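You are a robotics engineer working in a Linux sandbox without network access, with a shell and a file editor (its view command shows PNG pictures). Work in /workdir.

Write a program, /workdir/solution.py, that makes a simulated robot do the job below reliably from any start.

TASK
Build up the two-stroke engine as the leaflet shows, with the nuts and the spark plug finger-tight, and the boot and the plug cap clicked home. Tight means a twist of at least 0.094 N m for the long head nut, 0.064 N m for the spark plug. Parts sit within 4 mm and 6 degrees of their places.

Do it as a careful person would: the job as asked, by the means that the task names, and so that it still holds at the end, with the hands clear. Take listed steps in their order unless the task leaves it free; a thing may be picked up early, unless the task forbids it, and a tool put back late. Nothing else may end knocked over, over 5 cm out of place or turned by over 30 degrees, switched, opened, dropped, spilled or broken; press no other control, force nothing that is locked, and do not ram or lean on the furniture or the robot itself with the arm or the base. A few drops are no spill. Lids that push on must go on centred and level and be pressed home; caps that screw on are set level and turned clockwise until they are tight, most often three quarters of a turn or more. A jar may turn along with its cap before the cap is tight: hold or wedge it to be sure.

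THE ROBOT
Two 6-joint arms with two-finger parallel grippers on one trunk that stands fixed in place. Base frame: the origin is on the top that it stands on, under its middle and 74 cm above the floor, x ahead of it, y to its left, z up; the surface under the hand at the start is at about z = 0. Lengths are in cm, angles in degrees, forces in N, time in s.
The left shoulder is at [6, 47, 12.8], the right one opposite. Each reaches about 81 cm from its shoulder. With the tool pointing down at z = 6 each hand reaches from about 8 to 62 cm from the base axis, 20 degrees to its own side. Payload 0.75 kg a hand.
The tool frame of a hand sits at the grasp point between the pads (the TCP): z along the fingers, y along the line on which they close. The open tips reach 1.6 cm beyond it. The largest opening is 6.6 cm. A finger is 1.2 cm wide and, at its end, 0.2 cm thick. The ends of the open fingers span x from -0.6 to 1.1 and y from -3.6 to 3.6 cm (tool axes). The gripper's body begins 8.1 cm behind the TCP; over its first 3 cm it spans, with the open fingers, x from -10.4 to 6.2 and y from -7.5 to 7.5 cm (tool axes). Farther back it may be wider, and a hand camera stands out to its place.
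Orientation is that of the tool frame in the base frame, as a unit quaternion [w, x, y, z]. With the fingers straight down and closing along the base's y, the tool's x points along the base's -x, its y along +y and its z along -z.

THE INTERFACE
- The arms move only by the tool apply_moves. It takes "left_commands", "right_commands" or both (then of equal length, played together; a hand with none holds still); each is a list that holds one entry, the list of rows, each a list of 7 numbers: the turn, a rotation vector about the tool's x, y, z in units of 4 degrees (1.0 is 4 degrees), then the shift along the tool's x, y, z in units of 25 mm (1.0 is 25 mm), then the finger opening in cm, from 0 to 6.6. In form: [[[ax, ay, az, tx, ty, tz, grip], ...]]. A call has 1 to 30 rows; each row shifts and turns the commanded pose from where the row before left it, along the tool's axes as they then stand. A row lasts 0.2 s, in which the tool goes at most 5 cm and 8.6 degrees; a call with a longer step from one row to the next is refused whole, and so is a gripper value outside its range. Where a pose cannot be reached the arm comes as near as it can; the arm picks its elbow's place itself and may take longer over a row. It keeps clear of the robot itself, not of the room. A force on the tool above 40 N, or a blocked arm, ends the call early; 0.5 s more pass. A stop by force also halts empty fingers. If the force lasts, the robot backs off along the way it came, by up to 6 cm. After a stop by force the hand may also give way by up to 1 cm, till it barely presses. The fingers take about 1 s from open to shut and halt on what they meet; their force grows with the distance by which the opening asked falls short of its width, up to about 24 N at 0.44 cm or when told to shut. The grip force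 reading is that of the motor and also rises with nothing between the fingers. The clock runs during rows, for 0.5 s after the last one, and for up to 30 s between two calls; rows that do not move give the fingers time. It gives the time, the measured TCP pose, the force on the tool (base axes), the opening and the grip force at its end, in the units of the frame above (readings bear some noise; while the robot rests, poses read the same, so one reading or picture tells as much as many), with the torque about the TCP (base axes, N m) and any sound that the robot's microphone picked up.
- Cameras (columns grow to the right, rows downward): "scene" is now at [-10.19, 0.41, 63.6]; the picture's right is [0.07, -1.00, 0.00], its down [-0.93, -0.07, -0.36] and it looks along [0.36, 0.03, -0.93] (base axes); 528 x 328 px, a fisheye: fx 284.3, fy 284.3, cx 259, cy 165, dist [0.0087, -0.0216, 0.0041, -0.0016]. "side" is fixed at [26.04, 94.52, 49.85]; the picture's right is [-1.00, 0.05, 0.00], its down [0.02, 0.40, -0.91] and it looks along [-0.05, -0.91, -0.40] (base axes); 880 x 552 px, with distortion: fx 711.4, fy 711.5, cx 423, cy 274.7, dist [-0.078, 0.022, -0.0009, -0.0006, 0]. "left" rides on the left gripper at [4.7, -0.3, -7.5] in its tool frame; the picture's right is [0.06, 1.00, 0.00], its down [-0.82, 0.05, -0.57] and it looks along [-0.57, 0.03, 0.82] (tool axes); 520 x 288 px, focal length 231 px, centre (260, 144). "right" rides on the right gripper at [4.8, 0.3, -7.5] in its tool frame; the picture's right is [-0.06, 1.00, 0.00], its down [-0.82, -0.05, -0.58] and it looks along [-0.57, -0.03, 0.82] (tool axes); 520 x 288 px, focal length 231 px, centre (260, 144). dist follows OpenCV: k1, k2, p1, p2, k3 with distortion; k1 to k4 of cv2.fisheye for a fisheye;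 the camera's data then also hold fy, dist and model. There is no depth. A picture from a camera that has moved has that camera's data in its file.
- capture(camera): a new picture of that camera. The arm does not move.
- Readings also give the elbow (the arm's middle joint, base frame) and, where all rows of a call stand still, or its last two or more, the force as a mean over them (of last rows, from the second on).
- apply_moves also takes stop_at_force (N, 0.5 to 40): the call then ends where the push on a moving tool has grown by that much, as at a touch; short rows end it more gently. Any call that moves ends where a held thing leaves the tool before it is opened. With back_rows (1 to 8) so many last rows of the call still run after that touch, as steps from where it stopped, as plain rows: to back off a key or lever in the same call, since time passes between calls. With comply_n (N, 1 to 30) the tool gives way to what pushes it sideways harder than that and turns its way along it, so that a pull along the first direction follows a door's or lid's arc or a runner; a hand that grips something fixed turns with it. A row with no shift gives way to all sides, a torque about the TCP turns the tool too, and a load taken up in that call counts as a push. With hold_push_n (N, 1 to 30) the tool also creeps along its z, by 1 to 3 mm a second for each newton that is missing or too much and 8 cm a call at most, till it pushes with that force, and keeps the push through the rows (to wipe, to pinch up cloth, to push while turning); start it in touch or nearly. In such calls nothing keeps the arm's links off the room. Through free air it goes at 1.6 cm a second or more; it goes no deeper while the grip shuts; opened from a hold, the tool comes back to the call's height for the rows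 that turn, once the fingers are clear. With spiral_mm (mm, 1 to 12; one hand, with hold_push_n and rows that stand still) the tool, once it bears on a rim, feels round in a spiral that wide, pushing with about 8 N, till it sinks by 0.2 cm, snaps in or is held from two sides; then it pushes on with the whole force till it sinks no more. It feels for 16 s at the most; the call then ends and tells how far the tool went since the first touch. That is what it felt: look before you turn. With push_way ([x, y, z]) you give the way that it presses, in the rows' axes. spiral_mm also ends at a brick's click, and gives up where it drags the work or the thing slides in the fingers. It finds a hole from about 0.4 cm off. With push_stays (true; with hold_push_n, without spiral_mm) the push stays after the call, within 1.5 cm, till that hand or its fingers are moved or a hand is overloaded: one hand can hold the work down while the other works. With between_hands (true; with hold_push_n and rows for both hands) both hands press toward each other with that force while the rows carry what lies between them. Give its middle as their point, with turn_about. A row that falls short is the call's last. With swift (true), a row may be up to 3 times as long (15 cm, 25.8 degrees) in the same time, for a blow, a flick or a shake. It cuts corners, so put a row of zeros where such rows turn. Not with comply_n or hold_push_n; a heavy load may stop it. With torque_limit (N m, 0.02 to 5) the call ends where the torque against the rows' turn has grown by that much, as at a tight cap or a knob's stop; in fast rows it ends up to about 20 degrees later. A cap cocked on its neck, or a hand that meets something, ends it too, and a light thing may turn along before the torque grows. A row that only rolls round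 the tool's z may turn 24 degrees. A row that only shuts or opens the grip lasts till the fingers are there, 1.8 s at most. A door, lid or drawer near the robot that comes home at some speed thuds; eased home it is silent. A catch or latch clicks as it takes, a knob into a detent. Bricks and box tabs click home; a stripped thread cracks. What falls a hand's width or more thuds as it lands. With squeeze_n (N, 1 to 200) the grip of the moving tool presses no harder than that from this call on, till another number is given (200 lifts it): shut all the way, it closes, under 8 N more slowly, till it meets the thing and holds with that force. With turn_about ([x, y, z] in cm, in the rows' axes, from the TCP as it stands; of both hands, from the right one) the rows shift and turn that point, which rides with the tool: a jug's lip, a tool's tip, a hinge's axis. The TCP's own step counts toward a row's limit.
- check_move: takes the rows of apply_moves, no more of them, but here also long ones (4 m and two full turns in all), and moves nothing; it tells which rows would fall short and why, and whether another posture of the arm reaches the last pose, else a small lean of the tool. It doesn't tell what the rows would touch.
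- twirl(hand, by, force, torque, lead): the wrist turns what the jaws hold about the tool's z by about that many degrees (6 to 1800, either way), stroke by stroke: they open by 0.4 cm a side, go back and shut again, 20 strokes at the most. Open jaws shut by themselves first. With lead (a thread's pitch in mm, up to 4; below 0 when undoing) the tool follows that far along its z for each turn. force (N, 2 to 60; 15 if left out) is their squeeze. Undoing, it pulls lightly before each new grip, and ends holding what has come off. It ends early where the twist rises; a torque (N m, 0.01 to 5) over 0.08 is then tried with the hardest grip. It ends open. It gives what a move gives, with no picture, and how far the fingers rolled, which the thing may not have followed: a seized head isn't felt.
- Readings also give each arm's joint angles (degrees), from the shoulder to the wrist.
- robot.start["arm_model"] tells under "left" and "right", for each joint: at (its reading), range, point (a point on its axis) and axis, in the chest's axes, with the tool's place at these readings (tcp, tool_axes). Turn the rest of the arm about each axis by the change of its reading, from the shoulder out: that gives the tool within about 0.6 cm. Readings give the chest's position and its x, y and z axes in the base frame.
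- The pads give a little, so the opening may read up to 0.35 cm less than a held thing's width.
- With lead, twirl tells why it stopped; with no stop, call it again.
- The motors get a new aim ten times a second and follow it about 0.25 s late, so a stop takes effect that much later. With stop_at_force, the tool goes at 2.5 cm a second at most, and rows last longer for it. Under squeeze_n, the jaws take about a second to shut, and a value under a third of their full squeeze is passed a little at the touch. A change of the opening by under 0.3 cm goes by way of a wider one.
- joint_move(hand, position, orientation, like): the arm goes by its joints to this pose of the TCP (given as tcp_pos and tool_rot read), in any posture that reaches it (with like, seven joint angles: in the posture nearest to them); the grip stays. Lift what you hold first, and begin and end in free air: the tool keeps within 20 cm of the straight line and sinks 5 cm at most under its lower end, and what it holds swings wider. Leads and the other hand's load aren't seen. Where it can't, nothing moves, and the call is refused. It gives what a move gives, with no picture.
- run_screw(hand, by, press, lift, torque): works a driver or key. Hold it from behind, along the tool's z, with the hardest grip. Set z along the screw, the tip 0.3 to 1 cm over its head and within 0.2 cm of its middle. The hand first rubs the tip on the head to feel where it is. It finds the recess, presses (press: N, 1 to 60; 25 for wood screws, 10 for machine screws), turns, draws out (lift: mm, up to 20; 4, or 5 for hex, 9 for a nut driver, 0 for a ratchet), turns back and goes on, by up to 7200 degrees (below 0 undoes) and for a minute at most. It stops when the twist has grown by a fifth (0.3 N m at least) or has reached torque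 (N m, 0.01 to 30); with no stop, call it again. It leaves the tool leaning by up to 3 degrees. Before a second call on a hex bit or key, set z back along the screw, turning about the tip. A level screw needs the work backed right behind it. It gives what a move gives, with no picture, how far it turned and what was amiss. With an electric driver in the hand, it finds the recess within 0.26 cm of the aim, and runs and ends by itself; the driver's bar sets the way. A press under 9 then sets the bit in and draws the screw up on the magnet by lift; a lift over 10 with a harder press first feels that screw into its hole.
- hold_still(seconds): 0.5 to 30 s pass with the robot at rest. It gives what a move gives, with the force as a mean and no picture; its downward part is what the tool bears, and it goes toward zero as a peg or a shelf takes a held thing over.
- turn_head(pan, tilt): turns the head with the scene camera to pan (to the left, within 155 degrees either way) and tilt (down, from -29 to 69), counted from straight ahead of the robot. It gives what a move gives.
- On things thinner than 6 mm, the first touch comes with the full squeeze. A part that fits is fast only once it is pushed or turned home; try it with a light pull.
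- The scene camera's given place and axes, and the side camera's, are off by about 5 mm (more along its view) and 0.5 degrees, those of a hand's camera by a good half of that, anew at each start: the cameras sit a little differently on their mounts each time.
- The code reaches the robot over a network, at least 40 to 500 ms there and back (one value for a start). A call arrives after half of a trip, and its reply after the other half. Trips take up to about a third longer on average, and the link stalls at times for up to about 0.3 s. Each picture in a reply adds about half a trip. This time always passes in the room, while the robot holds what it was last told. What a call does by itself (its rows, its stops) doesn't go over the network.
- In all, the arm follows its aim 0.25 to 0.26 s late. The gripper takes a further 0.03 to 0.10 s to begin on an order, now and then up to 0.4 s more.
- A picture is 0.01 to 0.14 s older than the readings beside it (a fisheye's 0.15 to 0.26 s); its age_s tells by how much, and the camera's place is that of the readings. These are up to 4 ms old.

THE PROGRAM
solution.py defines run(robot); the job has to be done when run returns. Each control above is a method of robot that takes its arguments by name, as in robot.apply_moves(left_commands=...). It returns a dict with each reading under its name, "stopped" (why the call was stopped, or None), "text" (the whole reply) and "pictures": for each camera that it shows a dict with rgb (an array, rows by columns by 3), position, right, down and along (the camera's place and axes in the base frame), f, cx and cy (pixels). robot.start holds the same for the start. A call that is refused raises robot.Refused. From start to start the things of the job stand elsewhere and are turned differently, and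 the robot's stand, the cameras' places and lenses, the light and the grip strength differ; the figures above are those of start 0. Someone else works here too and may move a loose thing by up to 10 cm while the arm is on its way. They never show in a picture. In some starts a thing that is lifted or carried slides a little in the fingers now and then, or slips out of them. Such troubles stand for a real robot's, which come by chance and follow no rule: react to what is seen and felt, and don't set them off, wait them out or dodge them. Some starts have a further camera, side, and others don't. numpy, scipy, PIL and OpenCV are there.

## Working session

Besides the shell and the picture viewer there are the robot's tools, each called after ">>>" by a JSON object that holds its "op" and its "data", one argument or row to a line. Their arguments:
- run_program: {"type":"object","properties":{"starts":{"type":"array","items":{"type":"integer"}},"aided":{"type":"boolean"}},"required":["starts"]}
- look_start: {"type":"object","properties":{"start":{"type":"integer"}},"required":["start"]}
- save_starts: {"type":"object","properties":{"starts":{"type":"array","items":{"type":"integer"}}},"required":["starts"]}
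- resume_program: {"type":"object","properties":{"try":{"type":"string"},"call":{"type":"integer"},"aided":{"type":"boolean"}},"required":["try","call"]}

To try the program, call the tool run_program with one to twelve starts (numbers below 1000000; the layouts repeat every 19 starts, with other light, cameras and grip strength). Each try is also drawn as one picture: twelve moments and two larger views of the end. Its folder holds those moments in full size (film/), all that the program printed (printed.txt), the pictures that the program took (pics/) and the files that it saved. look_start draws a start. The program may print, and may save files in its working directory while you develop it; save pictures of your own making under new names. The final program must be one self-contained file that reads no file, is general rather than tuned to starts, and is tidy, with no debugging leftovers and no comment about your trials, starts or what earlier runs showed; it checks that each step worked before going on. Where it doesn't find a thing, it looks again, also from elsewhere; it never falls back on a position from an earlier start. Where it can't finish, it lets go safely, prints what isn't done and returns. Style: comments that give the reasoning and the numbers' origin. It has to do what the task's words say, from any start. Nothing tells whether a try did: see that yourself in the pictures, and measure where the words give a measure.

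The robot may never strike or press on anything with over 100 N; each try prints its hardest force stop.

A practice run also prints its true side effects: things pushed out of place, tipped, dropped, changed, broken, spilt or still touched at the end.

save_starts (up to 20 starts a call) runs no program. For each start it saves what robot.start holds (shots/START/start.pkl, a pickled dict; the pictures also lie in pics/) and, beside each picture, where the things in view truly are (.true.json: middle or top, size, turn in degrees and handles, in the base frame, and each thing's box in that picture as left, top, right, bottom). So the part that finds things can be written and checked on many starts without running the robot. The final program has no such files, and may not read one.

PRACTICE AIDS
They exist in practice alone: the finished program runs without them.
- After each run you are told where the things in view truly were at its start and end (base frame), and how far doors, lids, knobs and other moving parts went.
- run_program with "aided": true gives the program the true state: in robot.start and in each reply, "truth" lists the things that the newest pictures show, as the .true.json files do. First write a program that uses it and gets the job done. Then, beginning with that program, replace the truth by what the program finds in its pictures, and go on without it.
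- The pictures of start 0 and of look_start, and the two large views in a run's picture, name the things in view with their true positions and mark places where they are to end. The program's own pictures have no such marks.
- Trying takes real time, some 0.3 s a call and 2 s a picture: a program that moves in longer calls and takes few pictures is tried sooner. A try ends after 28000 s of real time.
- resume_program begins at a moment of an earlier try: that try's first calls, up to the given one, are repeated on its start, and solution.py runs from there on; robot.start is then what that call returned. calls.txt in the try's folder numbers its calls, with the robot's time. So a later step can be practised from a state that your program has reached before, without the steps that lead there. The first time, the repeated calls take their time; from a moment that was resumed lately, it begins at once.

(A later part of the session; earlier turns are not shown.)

View /workdir/runs/002_start1/pics/000_scene.png

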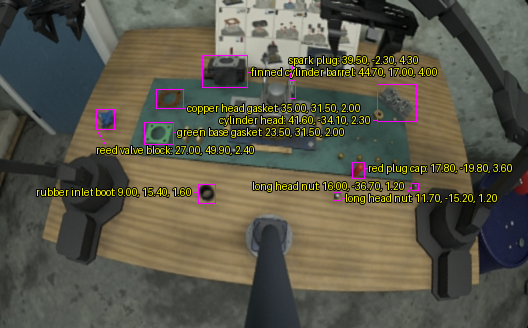

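View /workdir/runs/002_start1/pics/000_side.png

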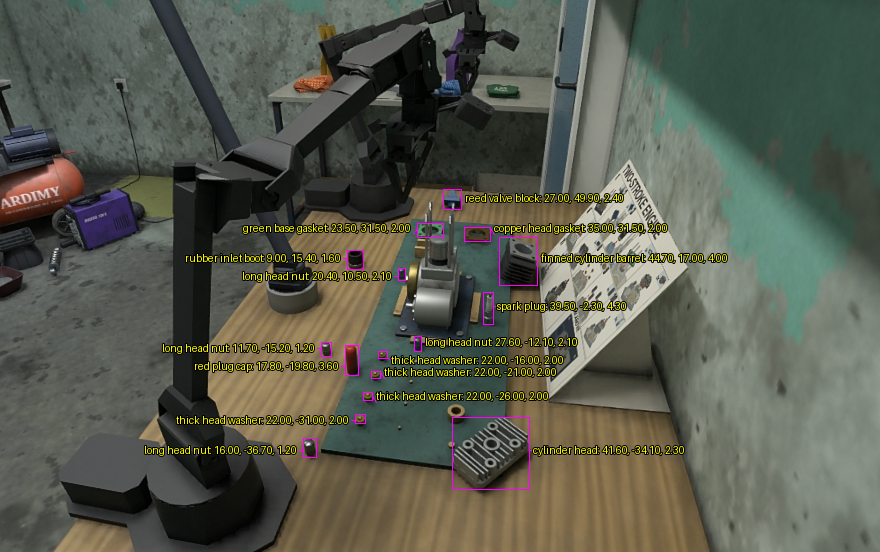

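```bash
cd /workdir; mkdir -p dev; cat > dev/tab.py <<'E'
import json,glob,pickle,collections
T=collections.defaultdict(list)
for s in range(19):
    seen={}
    for f in sorted(glob.glob(f'shots/{s}/pics/*.true.json')):
        for t in json.load(open(f))['things']:
            seen[(t['name'],tuple(t['centre']))]=t
    d=pickle.load(open(f'shots/{s}/start.pkl','rb'))
    print(s,list(d['pictures']),d['right_tcp_pos'],d['left_tcp_pos'],d['head pan, tilt'],d['pictures']['scene']['position'],d['pictures']['scene']['f'], d['pictures']['scene']['rgb'].shape, d['pictures']['left']['f'],d['pictures']['left']['rgb'].shape, d['arm_model']['left']['point'][1])
    for k,t in seen.items(): T[t['name']].append((s,t))
for n,l in T.items():
    print(n)
    for s,t in l: print('  ',s,t['centre'],t['size'],t['yaw'],t['tilt'],t['foot_top_z'],{k:v for k,v in t.items() if k not in('name','centre','size','yaw','tilt','foot_top_z','box')} or '')
E
python3 dev/tab.py
```

```text
0 ['scene', 'right', 'left', 'side'] [27.99, -21.64, 31.57] [29.98, 47.05, 32.41] [4.1, 68.8] [-10.19   0.41  63.6 ] 284.3 (328, 528, 3) 230.8 (288, 520, 3) [6.0, 47.0, 0.0]
1 ['scene', 'right', 'left', 'side'] [26.49, -11.45, 31.49] [30.02, 46.91, 32.37] [5.9, 66.0] [-9.95  0.63 64.16] 284.3 (328, 528, 3) 230.8 (288, 520, 3) [6.0, 47.0, 0.0]
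2 ['scene', 'right', 'left', 'side'] [31.09, -16.81, 31.52] [30.01, 46.97, 32.43] [-5.5, 65.0] [-9.8  -0.6  64.28] 284.3 (328, 528, 3) 230.8 (288, 520, 3) [6.0, 47.0, 0.0]
3 ['scene', 'right', 'left', 'side'] [28.14, -31.05, 34.94] [30.04, 46.89, 34.39] [12.7, 49.7] [-8.23  1.74 66.19] 284.3 (328, 528, 3) 230.8 (288, 520, 3) [6.0, 47.0, 0.0]
4 ['scene', 'right', 'left', 'side'] [27.68, -22.1, 31.61] [30.01, 47.08, 32.41] [-10.3, 48.4] [-8.05 -1.44 66.37] 284.3 (328, 528, 3) 230.8 (288, 520, 3) [6.0, 47.0, 0.0]
5 ['scene', 'right', 'left', 'side'] [29.72, -29.51, 35.45] [30.04, 46.92, 34.89] [0.7, 59.8] [-9.14  0.08 64.87] 284.3 (328, 528, 3) 230.8 (288, 520, 3) [6.0, 47.0, 0.0]
6 ['scene', 'right', 'left', 'side'] [29.98, -18.85, 31.52] [30.02, 47.0, 32.43] [13.2, 67.0] [-10.2    1.35  64.07] 284.3 (328, 528, 3) 230.8 (288, 520, 3) [6.0, 47.0, 0.0]
7 ['scene', 'right', 'left', 'side'] [27.53, -22.29, 31.58] [30.06, 47.03, 32.4] [-2.9, 68.8] [-10.29  -0.29  63.89] 284.3 (328, 528, 3) 230.8 (288, 520, 3) [6.0, 47.0, 0.0]
8 ['scene', 'right', 'left', 'side'] [27.46, -22.36, 31.61] [29.97, 46.91, 32.35] [18.2, 68.8] [-10.56   1.78  63.88] 284.3 (328, 528, 3) 230.8 (288, 520, 3) [6.0, 47.0, 0.0]
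9 ['scene', 'right', 'left', 'side'] [31.37, -27.73, 31.63] [30.03, 46.99, 32.44] [-27.9, 68.1] [-10.86  -2.72  63.96] 284.3 (328, 528, 3) 230.8 (288, 520, 3) [6.0, 47.0, 0.0]
10 ['scene', 'right', 'left', 'side'] [28.68, -20.75, 31.57] [30.0, 47.04, 32.34] [14.2, 68.8] [-10.46   1.39  63.89] 284.3 (328, 528, 3) 230.8 (288, 520, 3) [6.0, 47.0, 0.0]
11 ['scene', 'right', 'left', 'side'] [26.9, -10.47, 31.42] [26.57, 11.61, 31.47] [14.5, 68.8] [-10.46   1.42  63.88] 284.3 (328, 528, 3) 230.8 (288, 520, 3) [6.0, 47.0, 0.0]
12 ['scene', 'right', 'left', 'side'] [29.05, -20.24, 31.61] [28.01, 7.31, 31.45] [-8.9, 45.9] [-7.79 -1.29 66.72] 284.3 (328, 528, 3) 230.8 (288, 520, 3) [6.0, 47.0, 0.0]
13 ['scene', 'right', 'left', 'side'] [30.55, -17.91, 34.33] [28.09, 7.07, 31.4] [-12.0, 44.6] [-7.77 -1.75 66.91] 284.3 (328, 528, 3) 230.8 (288, 520, 3) [6.0, 47.0, 0.0]
14 ['scene', 'right', 'left', 'side'] [26.51, -11.55, 31.49] [27.06, 10.42, 31.47] [12.2, 63.2] [-9.69  1.36 64.48] 284.3 (328, 528, 3) 230.8 (288, 520, 3) [6.0, 47.0, 0.0]
15 ['scene', 'right', 'left', 'side'] [29.72, -19.14, 31.55] [27.68, 8.51, 31.45] [-3.7, 66.1] [-9.94 -0.4  64.17] 284.3 (328, 528, 3) 230.8 (288, 520, 3) [6.0, 47.0, 0.0]
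16 ['scene', 'right', 'left', 'side'] [25.54, -13.58, 31.52] [27.45, 9.19, 31.45] [17.3, 62.7] [-9.79  1.93 64.53] 284.3 (328, 528, 3) 230.8 (288, 520, 3) [6.0, 47.0, 0.0]
17 ['scene', 'right', 'left', 'side'] [27.06, -32.03, 35.25] [30.03, 47.02, 34.87] [-19.2, 54.4] [-8.94 -2.46 65.55] 284.3 (328, 528, 3) 230.8 (288, 520, 3) [6.0, 47.0, 0.0]
18 ['scene', 'right', 'left', 'side'] [28.27, -30.9, 35.86] [30.05, 46.97, 35.29] [-7.6, 55.8] [-8.74 -0.98 65.37] 284.3 (328, 528, 3) 230.8 (288, 520, 3) [6.0, 47.0, 0.0]
green base gasket
   0 [13.5, 31.5, 2.0] [7.0, 5.8, 0.2] -90.0 0 [1.9, 2.1] 
   1 [23.5, 31.5, 2.0] [7.0, 5.8, 0.2] -90.0 0 [1.9, 2.1] 
   2 [13.5, 31.5, 2.0] [7.0, 5.8, 0.2] -90.0 0 [1.9, 2.1] 
   3 [28.5, 26.5, 2.0] [7.0, 5.8, 0.2] -90.0 0 [1.9, 2.1] 
   4 [23.5, 36.5, 2.0] [7.0, 5.8, 0.2] -90.0 0 [1.9, 2.1] 
   5 [23.5, 36.5, 2.0] [7.0, 5.8, 0.2] -90.0 0 [1.9, 2.1] 
   6 [28.5, 36.5, 2.0] [7.0, 5.8, 0.2] -90.0 0 [1.9, 2.1] 
   7 [23.5, 31.5, 2.0] [7.0, 5.8, 0.2] -90.0 0 [1.9, 2.1] 
   8 [28.5, 36.5, 2.0] [7.0, 5.8, 0.2] -90.0 0 [1.9, 2.1] 
   9 [28.5, 26.5, 2.0] [7.0, 5.8, 0.2] -90.0 0 [1.9, 2.1] 
   10 [23.5, 31.5, 2.0] [7.0, 5.8, 0.2] -90.0 0 [1.9, 2.1] 
   11 [28.5, 36.5, 2.0] [7.0, 5.8, 0.2] -90.0 0 [1.9, 2.1] 
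   12 [23.5, 31.5, 2.0] [7.0, 5.8, 0.2] -90.0 0 [1.9, 2.1] 
   13 [28.5, 36.5, 2.0] [7.0, 5.8, 0.2] -90.0 0 [1.9, 2.1] 
   14 [28.5, 36.5, 2.0] [7.0, 5.8, 0.2] -90.0 0 [1.9, 2.1] 
   15 [28.5, 36.5, 2.0] [7.0, 5.8, 0.2] -90.0 0 [1.9, 2.1] 
   16 [18.5, 31.5, 2.0] [7.0, 5.8, 0.2] -90.0 0 [1.9, 2.1] 
   17 [28.5, 26.5, 2.0] [7.0, 5.8, 0.2] -90.0 0 [1.9, 2.1] 
   18 [23.5, 31.5, 2.0] [7.0, 5.8, 0.2] -90.0 0 [1.9, 2.1] 
finned cylinder barrel
   0 [26.0, 19.7, 4.2] [12.0, 5.8, 6.6] -90.0 0 [0.9, 7.5] 
   1 [44.7, 17.0, 4.0] [12.0, 5.8, 6.6] 92.0 15 [0.0, 8.0] 
   2 [31.8, 1.0, 4.2] [12.0, 5.8, 6.6] 90.0 0 [0.9, 7.5] 
   3 [46.8, 7.8, 4.2] [12.0, 5.8, 6.6] -108.0 0 [0.9, 7.5] 
   4 [36.0, 24.7, 4.2] [12.0, 5.8, 6.6] -90.0 0 [0.9, 7.5] 
   5 [36.0, 24.7, 4.2] [12.0, 5.8, 6.6] -90.0 0 [0.9, 7.5] 
   6 [37.7, 25.8, 4.2] [12.0, 5.8, 6.6] 18.0 0 [0.9, 7.5] 
   7 [43.0, 22.7, 4.2] [12.0, 5.8, 6.6] 97.0 0 [0.9, 7.5] 
   8 [42.6, 27.9, 4.2] [12.0, 5.8, 6.6] -3.0 0 [0.9, 7.5] 
   9 [41.0, 14.7, 4.2] [12.0, 5.8, 6.6] -90.0 0 [0.9, 7.5] 
   10 [46.6, 32.7, 3.8] [12.0, 5.8, 6.6] 5.0 9 [-0.5, 8.0] 
   11 [18.2, 31.1, 3.7] [12.0, 5.8, 6.6] 109.0 9 [0.0, 7.5] 
   12 [42.2, 18.6, 4.2] [12.0, 5.8, 6.6] -96.0 0 [0.9, 7.5] 
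   13 [48.1, 11.7, 4.2] [12.0, 5.8, 6.6] -68.0 0 [0.9, 7.5] 
   14 [41.0, 24.7, 4.2] [12.0, 5.8, 6.6] -90.0 0 [0.9, 7.5] 
   15 [41.0, 24.7, 4.2] [12.0, 5.8, 6.6] -90.0 0 [0.9, 7.5] 
   16 [31.0, 19.7, 4.2] [12.0, 5.8, 6.6] -90.0 0 [0.9, 7.5] 
   17 [51.1, 26.5, 3.8] [12.0, 5.8, 6.6] -50.0 9 [-0.3, 8.0] 
   18 [8.6, 21.6, 3.3] [12.0, 5.8, 6.6] 77.0 0 [0.0, 6.6] 
copper head gasket
   0 [25.0, 31.5, 2.0] [6.6, 5.8, 0.2] -90.0 0 [1.9, 2.1] 
   1 [35.0, 31.5, 2.0] [6.6, 5.8, 0.2] -90.0 0 [1.9, 2.1] 
   2 [25.0, 31.5, 2.0] [6.6, 5.8, 0.2] -90.0 0 [1.9, 2.1] 
   3 [40.0, 26.5, 2.0] [6.6, 5.8, 0.2] -90.0 0 [1.9, 2.1] 
   4 [35.0, 36.5, 2.0] [6.6, 5.8, 0.2] -90.0 0 [1.9, 2.1] 
   5 [35.0, 36.5, 2.0] [6.6, 5.8, 0.2] -90.0 0 [1.9, 2.1] 
   6 [40.0, 36.5, 2.0] [6.6, 5.8, 0.2] -90.0 0 [1.9, 2.1] 
   7 [35.0, 31.5, 2.0] [6.6, 5.8, 0.2] -90.0 0 [1.9, 2.1] 
   8 [40.0, 36.5, 2.0] [6.6, 5.8, 0.2] -90.0 0 [1.9, 2.1] 
   9 [40.0, 26.5, 2.0] [6.6, 5.8, 0.2] -90.0 0 [1.9, 2.1] 
   10 [35.0, 31.5, 2.0] [6.6, 5.8, 0.2] -90.0 0 [1.9, 2.1] 
   11 [40.0, 36.5, 2.0] [6.6, 5.8, 0.2] -90.0 0 [1.9, 2.1] 
   12 [35.0, 31.5, 2.0] [6.6, 5.8, 0.2] -90.0 0 [1.9, 2.1] 
   13 [40.0, 36.5, 2.0] [6.6, 5.8, 0.2] -90.0 0 [1.9, 2.1] 
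   14 [40.0, 36.5, 2.0] [6.6, 5.8, 0.2] -90.0 0 [1.9, 2.1] 
   15 [40.0, 36.5, 2.0] [6.6, 5.8, 0.2] -90.0 0 [1.9, 2.1] 
   16 [30.0, 31.5, 2.0] [6.6, 5.8, 0.2] -90.0 0 [1.9, 2.1] 
   17 [40.0, 26.5, 2.0] [6.6, 5.8, 0.2] -90.0 0 [1.9, 2.1] 
   18 [35.0, 31.5, 2.0] [6.6, 5.8, 0.2] -90.0 0 [1.9, 2.1] 
cylinder head
   0 [33.9, -17.1, 2.2] [10.4, 5.8, 2.8] 92.0 17 [0.0, 4.5] 
   1 [41.6, -34.1, 2.3] [10.4, 5.8, 2.8] 50.0 0 [0.9, 3.7] 
   2 [33.2, -24.0, 2.3] [10.4, 5.8, 2.8] 99.0 0 [0.9, 3.7] 
   3 [45.8, -44.6, 2.0] [10.4, 5.8, 2.8] -137.0 6 [0.0, 4.0] 
   4 [43.9, -11.0, 2.3] [10.4, 5.8, 2.8] 82.0 15 [0.0, 4.5] 
   5 [46.6, -32.7, 1.4] [10.4, 5.8, 2.8] 87.0 0 [0.0, 2.8] 
   6 [19.3, -25.3, 2.0] [10.4, 5.8, 2.8] 126.0 6 [0.0, 3.9] 
   7 [24.0, -44.6, 1.4] [10.4, 5.8, 2.8] -160.0 0 [0.0, 2.8] 
   8 [45.7, -38.7, 1.4] [10.4, 5.8, 2.8] 105.0 0 [0.0, 2.8] 
   9 [18.9, -21.5, 2.0] [10.4, 5.8, 2.8] -21.0 6 [0.0, 3.9] 
   10 [41.7, -18.5, 2.3] [10.4, 5.8, 2.8] 136.0 0 [0.9, 3.7] 
   11 [15.7, -4.2, 1.4] [10.4, 5.8, 2.8] 21.0 0 [0.0, 2.8] 
   12 [10.3, -18.4, 1.4] [10.4, 5.8, 2.8] 104.0 0 [0.0, 2.8] 
   13 [40.5, -40.3, 1.4] [10.4, 5.8, 2.8] 81.0 0 [0.0, 2.8] 
   14 [46.1, -23.2, 2.3] [10.4, 5.8, 2.8] -133.0 0 [0.9, 3.7] 
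   15 [37.0, -30.4, 2.3] [10.4, 5.8, 2.8] -96.0 0 [0.9, 3.7] 
   16 [4.5, -15.5, 1.4] [10.4, 5.8, 2.8] -9.0 0 [0.0, 2.8] 
   17 [36.2, -43.5, 2.0] [10.4, 5.8, 2.8] 174.0 10 [0.0, 3.9] 
   18 [5.5, -30.0, 1.4] [10.4, 5.8, 2.8] -28.0 0 [0.0, 2.8] 
thick head washer
   0 [12.0, -21.0, 2.0] [1.5, 1.5, 0.3] -90.0 0 [1.8, 2.1] 
   0 [12.0, -26.0, 2.0] [1.5, 1.5, 0.3] -90.0 0 [1.8, 2.1] 
   0 [12.0, -31.0, 2.0] [1.5, 1.5, 0.3] -90.0 0 [1.8, 2.1] 
   1 [22.0, -16.0, 2.0] [1.5, 1.5, 0.3] -90.0 0 [1.8, 2.1] 
   1 [22.0, -21.0, 2.0] [1.5, 1.5, 0.3] -90.0 0 [1.8, 2.1] 
   1 [22.0, -26.0, 2.0] [1.5, 1.5, 0.3] -90.0 0 [1.8, 2.1] 
   1 [22.0, -31.0, 2.0] [1.5, 1.5, 0.3] -90.0 0 [1.8, 2.1] 
   2 [12.0, -16.0, 2.0] [1.5, 1.5, 0.3] -90.0 0 [1.8, 2.1] 
   2 [12.0, -21.0, 2.0] [1.5, 1.5, 0.3] -90.0 0 [1.8, 2.1] 
   2 [12.0, -26.0, 2.0] [1.5, 1.5, 0.3] -90.0 0 [1.8, 2.1] 
   2 [12.0, -31.0, 2.0] [1.5, 1.5, 0.3] -90.0 0 [1.8, 2.1] 
   3 [27.0, -21.0, 2.0] [1.5, 1.5, 0.3] -90.0 0 [1.8, 2.1] 
   3 [27.0, -26.0, 2.0] [1.5, 1.5, 0.3] -90.0 0 [1.8, 2.1] 
   3 [27.0, -31.0, 2.0] [1.5, 1.5, 0.3] -90.0 0 [1.8, 2.1] 
   3 [27.0, -36.0, 2.0] [1.5, 1.5, 0.3] -90.0 0 [1.8, 2.1] 
   4 [22.0, -11.0, 2.0] [1.5, 1.5, 0.3] -90.0 0 [1.8, 2.1] 
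   4 [22.0, -16.0, 2.0] [1.5, 1.5, 0.3] -90.0 0 [1.8, 2.1] 
   4 [22.0, -21.0, 2.0] [1.5, 1.5, 0.3] -90.0 0 [1.8, 2.1] 
   4 [22.0, -26.0, 2.0] [1.5, 1.5, 0.3] -90.0 0 [1.8, 2.1] 
   5 [22.0, -11.0, 2.0] [1.5, 1.5, 0.3] -90.0 0 [1.8, 2.1] 
   5 [22.0, -16.0, 2.0] [1.5, 1.5, 0.3] -90.0 0 [1.8, 2.1] 
   5 [22.0, -21.0, 2.0] [1.5, 1.5, 0.3] -90.0 0 [1.8, 2.1] 
   5 [22.0, -26.0, 2.0] [1.5, 1.5, 0.3] -90.0 0 [1.8, 2.1] 
   6 [27.0, -11.0, 2.0] [1.5, 1.5, 0.3] -90.0 0 [1.8, 2.1] 
   6 [27.0, -16.0, 2.0] [1.5, 1.5, 0.3] -90.0 0 [1.8, 2.1] 
   6 [27.0, -21.0, 2.0] [1.5, 1.5, 0.3] -90.0 0 [1.8, 2.1] 
   6 [27.0, -26.0, 2.0] [1.5, 1.5, 0.3] -90.0 0 [1.8, 2.1] 
   7 [22.0, -16.0, 2.0] [1.5, 1.5, 0.3] -90.0 0 [1.8, 2.1] 
   7 [22.0, -21.0, 2.0] [1.5, 1.5, 0.3] -90.0 0 [1.8, 2.1] 
   7 [22.0, -26.0, 2.0] [1.5, 1.5, 0.3] -90.0 0 [1.8, 2.1] 
   7 [22.0, -31.0, 2.0] [1.5, 1.5, 0.3] -90.0 0 [1.8, 2.1] 
   8 [27.0, -11.0, 2.0] [1.5, 1.5, 0.3] -90.0 0 [1.8, 2.1] 
   8 [27.0, -16.0, 2.0] [1.5, 1.5, 0.3] -90.0 0 [1.8, 2.1] 
   8 [27.0, -21.0, 2.0] [1.5, 1.5, 0.3] -90.0 0 [1.8, 2.1] 
   8 [27.0, -26.0, 2.0] [1.5, 1.5, 0.3] -90.0 0 [1.8, 2.1] 
   9 [27.0, -21.0, 2.0] [1.5, 1.5, 0.3] -90.0 0 [1.8, 2.1] 
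   9 [27.0, -26.0, 2.0] [1.5, 1.5, 0.3] -90.0 0 [1.8, 2.1] 
   9 [27.0, -31.0, 2.0] [1.5, 1.5, 0.3] -90.0 0 [1.8, 2.1] 
   9 [27.0, -36.0, 2.0] [1.5, 1.5, 0.3] -90.0 0 [1.8, 2.1] 
   10 [22.0, -16.0, 2.0] [1.5, 1.5, 0.3] -90.0 0 [1.8, 2.1] 
   10 [22.0, -21.0, 2.0] [1.5, 1.5, 0.3] -90.0 0 [1.8, 2.1] 
   10 [22.0, -26.0, 2.0] [1.5, 1.5, 0.3] -90.0 0 [1.8, 2.1] 
   11 [27.0, -11.0, 2.0] [1.5, 1.5, 0.3] -90.0 0 [1.8, 2.1] 
   11 [27.0, -16.0, 2.0] [1.5, 1.5, 0.3] -90.0 0 [1.8, 2.1] 
   11 [27.0, -21.0, 2.0] [1.5, 1.5, 0.3] -90.0 0 [1.8, 2.1] 
   11 [27.0, -26.0, 2.0] [1.5, 1.5, 0.3] -90.0 0 [1.8, 2.1] 
   12 [22.0, -16.0, 2.0] [1.5, 1.5, 0.3] -90.0 0 [1.8, 2.1] 
   12 [22.0, -21.0, 2.0] [1.5, 1.5, 0.3] -90.0 0 [1.8, 2.1] 
   12 [22.0, -26.0, 2.0] [1.5, 1.5, 0.3] -90.0 0 [1.8, 2.1] 
   12 [22.0, -31.0, 2.0] [1.5, 1.5, 0.3] -90.0 0 [1.8, 2.1] 
   13 [27.0, -11.0, 2.0] [1.5, 1.5, 0.3] -90.0 0 [1.8, 2.1] 
   13 [27.0, -16.0, 2.0] [1.5, 1.5, 0.3] -90.0 0 [1.8, 2.1] 
   13 [27.0, -21.0, 2.0] [1.5, 1.5, 0.3] -90.0 0 [1.8, 2.1] 
   13 [27.0, -26.0, 2.0] [1.5, 1.5, 0.3] -90.0 0 [1.8, 2.1] 
   14 [27.0, -11.0, 2.0] [1.5, 1.5, 0.3] -90.0 0 [1.8, 2.1] 
   14 [27.0, -16.0, 2.0] [1.5, 1.5, 0.3] -90.0 0 [1.8, 2.1] 
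   14 [27.0, -21.0, 2.0] [1.5, 1.5, 0.3] -90.0 0 [1.8, 2.1] 
   14 [27.0, -26.0, 2.0] [1.5, 1.5, 0.3] -90.0 0 [1.8, 2.1] 
   15 [27.0, -11.0, 2.0] [1.5, 1.5, 0.3] -90.0 0 [1.8, 2.1] 
   15 [27.0, -16.0, 2.0] [1.5, 1.5, 0.3] -90.0 0 [1.8, 2.1] 
   15 [27.0, -21.0, 2.0] [1.5, 1.5, 0.3] -90.0 0 [1.8, 2.1] 
   15 [27.0, -26.0, 2.0] [1.5, 1.5, 0.3] -90.0 0 [1.8, 2.1] 
   16 [17.0, -16.0, 2.0] [1.5, 1.5, 0.3] -90.0 0 [1.8, 2.1] 
   16 [17.0, -21.0, 2.0] [1.5, 1.5, 0.3] -90.0 0 [1.8, 2.1] 
   16 [17.0, -26.0, 2.0] [1.5, 1.5, 0.3] -90.0 0 [1.8, 2.1] 
   16 [17.0, -31.0, 2.0] [1.5, 1.5, 0.3] -90.0 0 [1.8, 2.1] 
   17 [27.0, -21.0, 2.0] [1.5, 1.5, 0.3] -90.0 0 [1.8, 2.1] 
   17 [27.0, -26.0, 2.0] [1.5, 1.5, 0.3] -90.0 0 [1.8, 2.1] 
   17 [27.0, -31.0, 2.0] [1.5, 1.5, 0.3] -90.0 0 [1.8, 2.1] 
   17 [27.0, -36.0, 2.0] [1.5, 1.5, 0.3] -90.0 0 [1.8, 2.1] 
   18 [22.0, -16.0, 2.0] [1.5, 1.5, 0.3] -90.0 0 [1.8, 2.1] 
   18 [22.0, -21.0, 2.0] [1.5, 1.5, 0.3] -90.0 0 [1.8, 2.1] 
   18 [22.0, -26.0, 2.0] [1.5, 1.5, 0.3] -90.0 0 [1.8, 2.1] 
   18 [22.0, -31.0, 2.0] [1.5, 1.5, 0.3] -90.0 0 [1.8, 2.1] 
reed valve block
   0 [4.4, 19.1, 2.4] [4.6, 4.4, 4.8] -33.0 0 [0.0, 4.8] 
   1 [27.0, 49.9, 2.4] [4.6, 4.4, 4.8] 1.0 136 [-0.9, 5.6] 
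   2 [31.9, 17.4, 3.3] [4.6, 4.4, 4.8] -40.0 0 [0.9, 5.7] 
   3 [20.6, 17.6, 2.4] [4.6, 4.4, 4.8] 160.0 0 [0.0, 4.8] 
   4 [15.1, 21.5, 2.4] [4.6, 4.4, 4.8] -13.0 0 [0.0, 4.8] 
   5 [14.2, 20.0, 2.4] [4.6, 4.4, 4.8] 128.0 0 [0.0, 4.8] 
   6 [26.7, 48.8, 2.1] [4.6, 4.4, 4.8] -173.0 72 [-0.8, 4.9] 
   7 [15.9, 27.2, 2.4] [4.6, 4.4, 4.8] -28.0 0 [0.0, 4.8] 
   8 [18.3, 30.3, 2.4] [4.6, 4.4, 4.8] 101.0 0 [0.0, 4.8] 
   9 [48.1, 16.4, 3.3] [4.6, 4.4, 4.8] -23.0 0 [0.9, 5.7] 
   10 [20.3, 16.5, 2.6] [4.6, 4.4, 4.8] -159.0 49 [-0.7, 5.9] 
   11 [31.2, 46.2, 2.4] [4.6, 4.4, 4.8] 59.0 0 [0.0, 4.8] 
   12 [12.7, 17.8, 2.4] [4.6, 4.4, 4.8] 156.0 0 [0.0, 4.8] 
   13 [24.5, 23.4, 3.3] [4.6, 4.4, 4.8] 21.0 0 [0.9, 5.7] 
   14 [20.9, 26.3, 2.4] [4.6, 4.4, 4.8] 162.0 0 [0.0, 4.8] 
   15 [18.3, 37.5, 2.1] [4.6, 4.4, 4.8] 96.0 72 [-0.8, 4.9] 
   16 [42.4, 3.8, 2.1] [4.6, 4.4, 4.8] 90.0 72 [-0.8, 4.9] 
   17 [51.4, 9.0, 2.1] [4.6, 4.4, 4.8] -92.0 72 [-0.8, 4.9] 
   18 [40.7, 1.4, 3.3] [4.6, 4.4, 4.8] 172.0 0 [0.9, 5.7] 
long head nut
   0 [29.7, -5.3, 2.1] [1.3, 1.5, 2.3] -34.0 0 [0.9, 3.2] 
   0 [32.3, -33.6, 2.1] [1.3, 1.5, 2.3] -28.0 0 [0.9, 3.2] 
   0 [32.3, 1.4, 2.1] [1.3, 1.5, 2.3] 21.0 0 [0.9, 3.2] 
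   0 [29.8, -45.0, 1.2] [1.3, 1.5, 2.3] -26.0 0 [0.0, 2.3] 
   1 [20.4, 10.5, 2.1] [1.3, 1.5, 2.3] 105.0 0 [0.9, 3.2] 
   1 [11.7, -15.2, 1.2] [1.3, 1.5, 2.3] 41.0 0 [0.0, 2.3] 
   1 [16.0, -36.7, 1.2] [1.3, 1.5, 2.3] 166.0 0 [0.0, 2.3] 
   1 [27.6, -12.1, 2.1] [1.3, 1.5, 2.3] 138.0 0 [0.9, 3.2] 
   2 [10.1, 1.3, 2.1] [1.3, 1.5, 2.3] 109.0 0 [0.9, 3.2] 
   2 [5.8, -15.6, 1.2] [1.3, 1.5, 2.3] -135.0 0 [0.0, 2.3] 
   2 [9.0, -29.0, 2.1] [1.3, 1.5, 2.3] 91.0 0 [0.9, 3.2] 
   2 [3.8, -22.8, 1.2] [1.3, 1.5, 2.3] -103.0 0 [0.0, 2.3] 
   3 [31.0, -34.3, 2.1] [1.3, 1.5, 2.3] 75.0 0 [0.9, 3.2] 
   3 [17.0, -32.5, 1.2] [1.3, 1.5, 2.3] -120.0 0 [0.0, 2.3] 
   3 [50.3, -16.7, 0.7] [1.3, 1.5, 2.3] 89.0 90 [-0.3, 1.6] 
   3 [6.5, -29.1, 1.2] [1.3, 1.5, 2.3] -124.0 0 [0.0, 2.3] 
   4 [26.4, -29.5, 2.1] [1.3, 1.5, 2.3] -45.0 0 [0.9, 3.2] 
   4 [14.4, -22.8, 1.2] [1.3, 1.5, 2.3] -99.0 0 [0.0, 2.3] 
   4 [47.2, -20.4, 1.2] [1.3, 1.5, 2.3] 122.0 0 [0.0, 2.3] 
   4 [14.3, -17.2, 1.2] [1.3, 1.5, 2.3] -15.0 0 [0.0, 2.3] 
   5 [14.2, -21.5, 1.2] [1.3, 1.5, 2.3] -141.0 0 [0.0, 2.3] 
   5 [45.1, -19.5, 1.2] [1.3, 1.5, 2.3] 103.0 0 [0.0, 2.3] 
   5 [38.4, -0.1, 2.1] [1.3, 1.5, 2.3] -134.0 0 [0.9, 3.2] 
   5 [30.8, -33.4, 1.2] [1.3, 1.5, 2.3] 84.0 0 [0.0, 2.3] 
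   6 [44.0, -39.8, 1.2] [1.3, 1.5, 2.3] 154.0 0 [0.0, 2.3] 
   6 [50.7, -1.5, 1.2] [1.3, 1.5, 2.3] 70.0 0 [0.0, 2.3] 
   6 [32.7, -12.5, 2.1] [1.3, 1.5, 2.3] 52.0 0 [0.9, 3.2] 
   6 [48.1, -15.0, 2.1] [1.3, 1.5, 2.3] 89.0 0 [0.9, 3.2] 
   7 [39.4, -20.3, 2.1] [1.3, 1.5, 2.3] -103.0 0 [0.9, 3.2] 
   7 [31.5, -13.6, 2.1] [1.3, 1.5, 2.3] -13.0 0 [0.9, 3.2] 
   7 [38.9, 4.1, 2.1] [1.3, 1.5, 2.3] 100.0 0 [0.9, 3.2] 
   7 [36.7, -12.1, 2.1] [1.3, 1.5, 2.3] -126.0 0 [0.9, 3.2] 
   8 [43.1, -28.5, 2.1] [1.3, 1.5, 2.3] -57.0 0 [0.9, 3.2] 
   8 [43.6, -8.2, 2.1] [1.3, 1.5, 2.3] -88.0 0 [0.9, 3.2] 
   8 [35.5, -11.3, 2.1] [1.3, 1.5, 2.3] -23.0 0 [0.9, 3.2] 
   8 [14.6, -7.8, 1.2] [1.3, 1.5, 2.3] 17.0 0 [0.0, 2.3] 
   9 [22.6, 7.1, 2.1] [1.3, 1.5, 2.3] -39.0 0 [0.9, 3.2] 
   9 [37.0, -36.2, 2.1] [1.3, 1.5, 2.3] -60.0 0 [0.9, 3.2] 
   9 [47.3, -7.0, 2.1] [1.3, 1.5, 2.3] 91.0 0 [0.9, 3.2] 
   9 [52.3, -41.3, 1.2] [1.3, 1.5, 2.3] 0.0 0 [0.0, 2.3] 
   10 [33.6, -32.9, 2.1] [1.3, 1.5, 2.3] 125.0 0 [0.9, 3.2] 
   10 [18.3, 8.4, 2.1] [1.3, 1.5, 2.3] -1.0 0 [0.9, 3.2] 
   10 [37.3, -32.8, 2.1] [1.3, 1.5, 2.3] -70.0 0 [0.9, 3.2] 
   10 [19.6, -36.2, 2.1] [1.3, 1.5, 2.3] -45.0 0 [0.9, 3.2] 
   11 [50.4, -14.1, 1.2] [1.3, 1.5, 2.3] 72.0 0 [0.0, 2.3] 
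   11 [45.3, -19.9, 2.1] [1.3, 1.5, 2.3] -88.0 0 [0.9, 3.2] 
   11 [8.2, -18.6, 1.2] [1.3, 1.5, 2.3] 146.0 0 [0.0, 2.3] 
   11 [44.0, -35.3, 1.2] [1.3, 1.5, 2.3] 25.0 0 [0.0, 2.3] 
   12 [20.0, -34.4, 2.1] [1.3, 1.5, 2.3] -31.0 0 [0.9, 3.2] 
   12 [47.9, -19.7, 1.2] [1.3, 1.5, 2.3] -149.0 0 [0.0, 2.3] 
   12 [18.0, -14.6, 2.1] [1.3, 1.5, 2.3] 65.0 0 [0.9, 3.2] 
   12 [36.1, -17.4, 2.1] [1.3, 1.5, 2.3] -85.0 0 [0.9, 3.2] 
   13 [5.9, -18.7, 1.2] [1.3, 1.5, 2.3] 141.0 0 [0.0, 2.3] 
   13 [20.9, -12.5, 1.2] [1.3, 1.5, 2.3] 126.0 0 [0.0, 2.3] 
   13 [20.6, -9.1, 0.7] [1.3, 1.5, 2.3] -90.0 90 [-0.3, 1.6] 
   13 [44.5, -22.0, 2.1] [1.3, 1.5, 2.3] -62.0 0 [0.9, 3.2] 
   14 [27.8, -30.0, 2.1] [1.3, 1.5, 2.3] 149.0 0 [0.9, 3.2] 
   14 [24.8, 7.3, 2.1] [1.3, 1.5, 2.3] -38.0 0 [0.9, 3.2] 
   14 [44.9, -1.2, 2.1] [1.3, 1.5, 2.3] -49.0 0 [0.9, 3.2] 
   15 [44.7, -7.6, 2.1] [1.3, 1.5, 2.3] 107.0 0 [0.9, 3.2] 
   15 [23.5, -13.3, 2.1] [1.3, 1.5, 2.3] 7.0 0 [0.9, 3.2] 
   15 [39.6, -21.0, 2.1] [1.3, 1.5, 2.3] -70.0 0 [0.9, 3.2] 
   15 [43.1, -29.8, 2.1] [1.3, 1.5, 2.3] -138.0 0 [0.9, 3.2] 
   16 [34.2, -26.0, 2.1] [1.3, 1.5, 2.3] 41.0 0 [0.9, 3.2] 
   16 [27.2, -28.6, 2.1] [1.3, 1.5, 2.3] -70.0 0 [0.9, 3.2] 
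   16 [18.6, -44.7, 1.2] [1.3, 1.5, 2.3] -22.0 0 [0.0, 2.3] 
   17 [52.1, -33.6, 1.2] [1.3, 1.5, 2.3] -4.0 0 [0.0, 2.3] 
   17 [46.9, -12.9, 2.1] [1.3, 1.5, 2.3] -117.0 0 [0.9, 3.2] 
   17 [23.1, -2.6, 2.1] [1.3, 1.5, 2.3] -102.0 0 [0.9, 3.2] 
   17 [48.2, -6.0, 2.1] [1.3, 1.5, 2.3] 133.0 0 [0.9, 3.2] 
   18 [36.2, -35.6, 2.1] [1.3, 1.5, 2.3] -97.0 0 [0.9, 3.2] 
   18 [18.6, -18.4, 2.1] [1.3, 1.5, 2.3] 158.0 0 [0.9, 3.2] 
   18 [22.4, -12.0, 2.1] [1.3, 1.5, 2.3] 55.0 0 [0.9, 3.2] 
   18 [20.7, -43.2, 1.2] [1.3, 1.5, 2.3] -62.0 0 [0.0, 2.3] 
spark plug
   0 [27.5, -22.0, 4.3] [1.9, 1.9, 6.7] -5.0 0 [0.9, 7.6] 
   1 [39.5, -2.3, 4.3] [1.9, 1.9, 6.7] 119.0 0 [0.9, 7.6] 
   2 [28.8, -10.3, 4.3] [1.9, 1.9, 6.7] 73.0 0 [0.9, 7.6] 
   3 [29.8, -46.2, 3.4] [1.9, 1.9, 6.7] -162.0 0 [0.0, 6.7] 
   4 [20.4, -0.3, 4.3] [1.9, 1.9, 6.7] 49.0 0 [0.9, 7.6] 
   5 [39.0, -24.4, 4.3] [1.9, 1.9, 6.7] -152.0 0 [0.9, 7.6] 
   6 [46.6, -1.1, 4.3] [1.9, 1.9, 6.7] 76.0 0 [0.9, 7.6] 
   7 [46.9, -10.4, 1.6] [1.9, 1.9, 6.7] 108.0 72 [-0.7, 3.9] 
   8 [22.9, -10.6, 4.3] [1.9, 1.9, 6.7] 147.0 0 [0.9, 7.6] 
   9 [46.5, -42.9, 3.4] [1.9, 1.9, 6.7] 36.0 0 [0.0, 6.7] 
   10 [12.5, -13.5, 0.8] [1.9, 1.9, 6.7] -50.0 96 [-0.8, 2.4] 
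   11 [44.5, -23.0, 4.3] [1.9, 1.9, 6.7] -105.0 0 [0.9, 7.6] 
   12 [42.2, 6.7, 4.3] [1.9, 1.9, 6.7] 146.0 0 [0.9, 7.6] 
   13 [54.7, -22.8, 0.8] [1.9, 1.9, 6.7] -80.0 95 [-0.8, 2.4] 
   14 [31.6, -36.6, 3.4] [1.9, 1.9, 6.7] 8.0 0 [0.0, 6.7] 
   15 [50.6, -15.7, 3.4] [1.9, 1.9, 6.7] -144.0 0 [0.0, 6.7] 
   16 [33.4, -40.5, 3.4] [1.9, 1.9, 6.7] -163.0 0 [0.0, 6.7] 
   17 [21.0, -43.7, 3.4] [1.9, 1.9, 6.7] 118.0 0 [0.0, 6.7] 
   18 [28.3, -23.2, 4.3] [1.9, 1.9, 6.7] 51.0 0 [0.9, 7.6] 
red plug cap
   0 [24.9, -40.3, 2.7] [1.9, 1.9, 5.3] -144.0 0 [0.0, 5.3] 
   1 [17.8, -19.8, 3.6] [1.9, 1.9, 5.3] 89.0 0 [0.9, 6.2] 
   2 [21.0, -31.9, 3.6] [1.9, 1.9, 5.3] -34.0 0 [0.9, 6.2] 
   3 [49.7, -23.0, 2.7] [1.9, 1.9, 5.3] 30.0 0 [0.0, 5.3] 
   4 [25.5, -24.1, 3.6] [1.9, 1.9, 5.3] 76.0 0 [0.9, 6.2] 
   5 [31.7, -20.3, 3.6] [1.9, 1.9, 5.3] -112.0 0 [0.9, 6.2] 
   6 [51.9, -32.6, 2.7] [1.9, 1.9, 5.3] -1.0 0 [0.0, 5.3] 
   7 [48.5, -27.9, 2.7] [1.9, 1.9, 5.3] 10.0 0 [0.0, 5.3] 
   8 [6.8, -19.3, 2.7] [1.9, 1.9, 5.3] -174.0 0 [0.0, 5.3] 
   9 [51.4, -16.2, 2.7] [1.9, 1.9, 5.3] -121.0 0 [0.0, 5.3] 
   10 [17.8, -20.6, 3.6] [1.9, 1.9, 5.3] 53.0 0 [0.9, 6.2] 
   11 [52.6, -26.2, 2.7] [1.9, 1.9, 5.3] -8.0 0 [0.0, 5.3] 
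   12 [36.8, -40.0, 2.7] [1.9, 1.9, 5.3] -28.0 0 [0.0, 5.3] 
   13 [24.2, -4.5, 3.6] [1.9, 1.9, 5.3] -109.0 0 [0.9, 6.2] 
   14 [23.1, -37.6, 2.7] [1.9, 1.9, 5.3] -70.0 0 [0.0, 5.3] 
   15 [20.3, -23.4, 2.7] [1.9, 1.9, 5.3] -131.0 0 [0.0, 5.3] 
   16 [13.0, -31.7, 3.6] [1.9, 1.9, 5.3] -1.0 0 [0.9, 6.2] 
   17 [29.7, -17.3, 3.6] [1.9, 1.9, 5.3] 165.0 0 [0.9, 6.2] 
   18 [45.8, -16.1, 2.7] [1.9, 1.9, 5.3] -139.0 0 [0.0, 5.3] 
rubber inlet boot
   0 [36.4, 16.2, 1.6] [3.3, 3.1, 3.2] 97.0 90 [-0.7, 3.8] 
   1 [9.0, 15.4, 1.6] [3.3, 3.1, 3.2] 34.0 0 [0.0, 3.2] 
   2 [22.7, 16.5, 2.5] [3.3, 3.1, 3.2] 124.0 0 [0.9, 4.1] 
   3 [36.7, 36.1, 2.0] [3.3, 3.1, 3.2] 140.0 19 [-0.2, 4.3] 
   4 [17.7, -7.8, 2.5] [3.3, 3.1, 3.2] 96.0 0 [0.9, 4.1] 
   5 [10.8, -13.6, 1.6] [3.3, 3.1, 3.2] 140.0 0 [0.0, 3.2] 
   6 [24.1, 16.1, 2.5] [3.3, 3.1, 3.2] -158.0 0 [0.9, 4.1] 
   7 [42.9, -6.2, 2.5] [3.3, 3.1, 3.2] 4.0 0 [0.9, 4.1] 
   8 [44.8, 6.1, 2.5] [3.3, 3.1, 3.2] 154.0 0 [0.9, 4.1] 
   9 [31.1, -21.1, 2.5] [3.3, 3.1, 3.2] 17.0 0 [0.9, 4.1] 
   10 [43.0, 10.1, 2.5] [3.3, 3.1, 3.2] 104.0 0 [0.9, 4.1] 
   11 [51.3, 21.8, 1.6] [3.3, 3.1, 3.2] 83.0 90 [-0.7, 3.8] 
   12 [26.8, 39.0, 2.5] [3.3, 3.1, 3.2] 167.0 0 [0.9, 4.1] 
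   13 [13.8, 18.5, 1.6] [3.3, 3.1, 3.2] 34.0 0 [0.0, 3.2] 
   14 [51.7, 29.6, 1.6] [3.3, 3.1, 3.2] -1.0 0 [0.0, 3.2] 
   15 [50.1, 16.1, 2.0] [3.3, 3.1, 3.2] 88.0 20 [0.0, 4.1] 
   16 [41.4, 26.9, 1.6] [3.3, 3.1, 3.2] 84.0 90 [-0.7, 3.8] 
   17 [21.1, -17.8, 2.1] [3.3, 3.1, 3.2] 37.0 21 [-0.2, 4.4] 
   18 [32.4, 40.8, 2.1] [3.3, 3.1, 3.2] -106.0 23 [-0.2, 4.4] 
crankcase
   0 [19.5, 1.5, 11.5] [22.0, 13.0, 21.2] -90.0 0 [0.9, 22.1] 
   10 [29.5, 1.5, 11.5] [22.0, 13.0, 21.2] -90.0 0 [0.9, 22.1] 
   14 [34.5, 6.5, 11.5] [22.0, 13.0, 21.2] -90.0 0 [0.9, 22.1] 
   16 [24.5, 1.5, 11.5] [22.0, 13.0, 21.2] -90.0 0 [0.9, 22.1] 
```

```bash
cd /workdir; cat > dev/mont.py <<'E'
import pickle,numpy as np,cv2
for k,(a,b) in enumerate([(0,6),(6,12),(12,19)]):
    ims=[]
    for s in range(a,b):
        d=pickle.load(open(f'shots/{s}/start.pkl','rb'))
        im=d['pictures']['scene']['rgb'][:,:,::-1]
        im=cv2.resize(im[:250,20:508],None,fx=2,fy=2,interpolation=cv2.INTER_CUBIC)
        cv2.putText(im,str(s),(10,30),0,1,(0,255,255),2)
        ims.append(im)
    if len(ims)%2: ims.append(ims[0]*0)
    cv2.imwrite(f'dev/m{k}.png',np.vstack([np.hstack(ims[i:i+2]) for i in range(0,len(ims),2)]))
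E
python3 dev/mont.py
```

```text
(no output)
```

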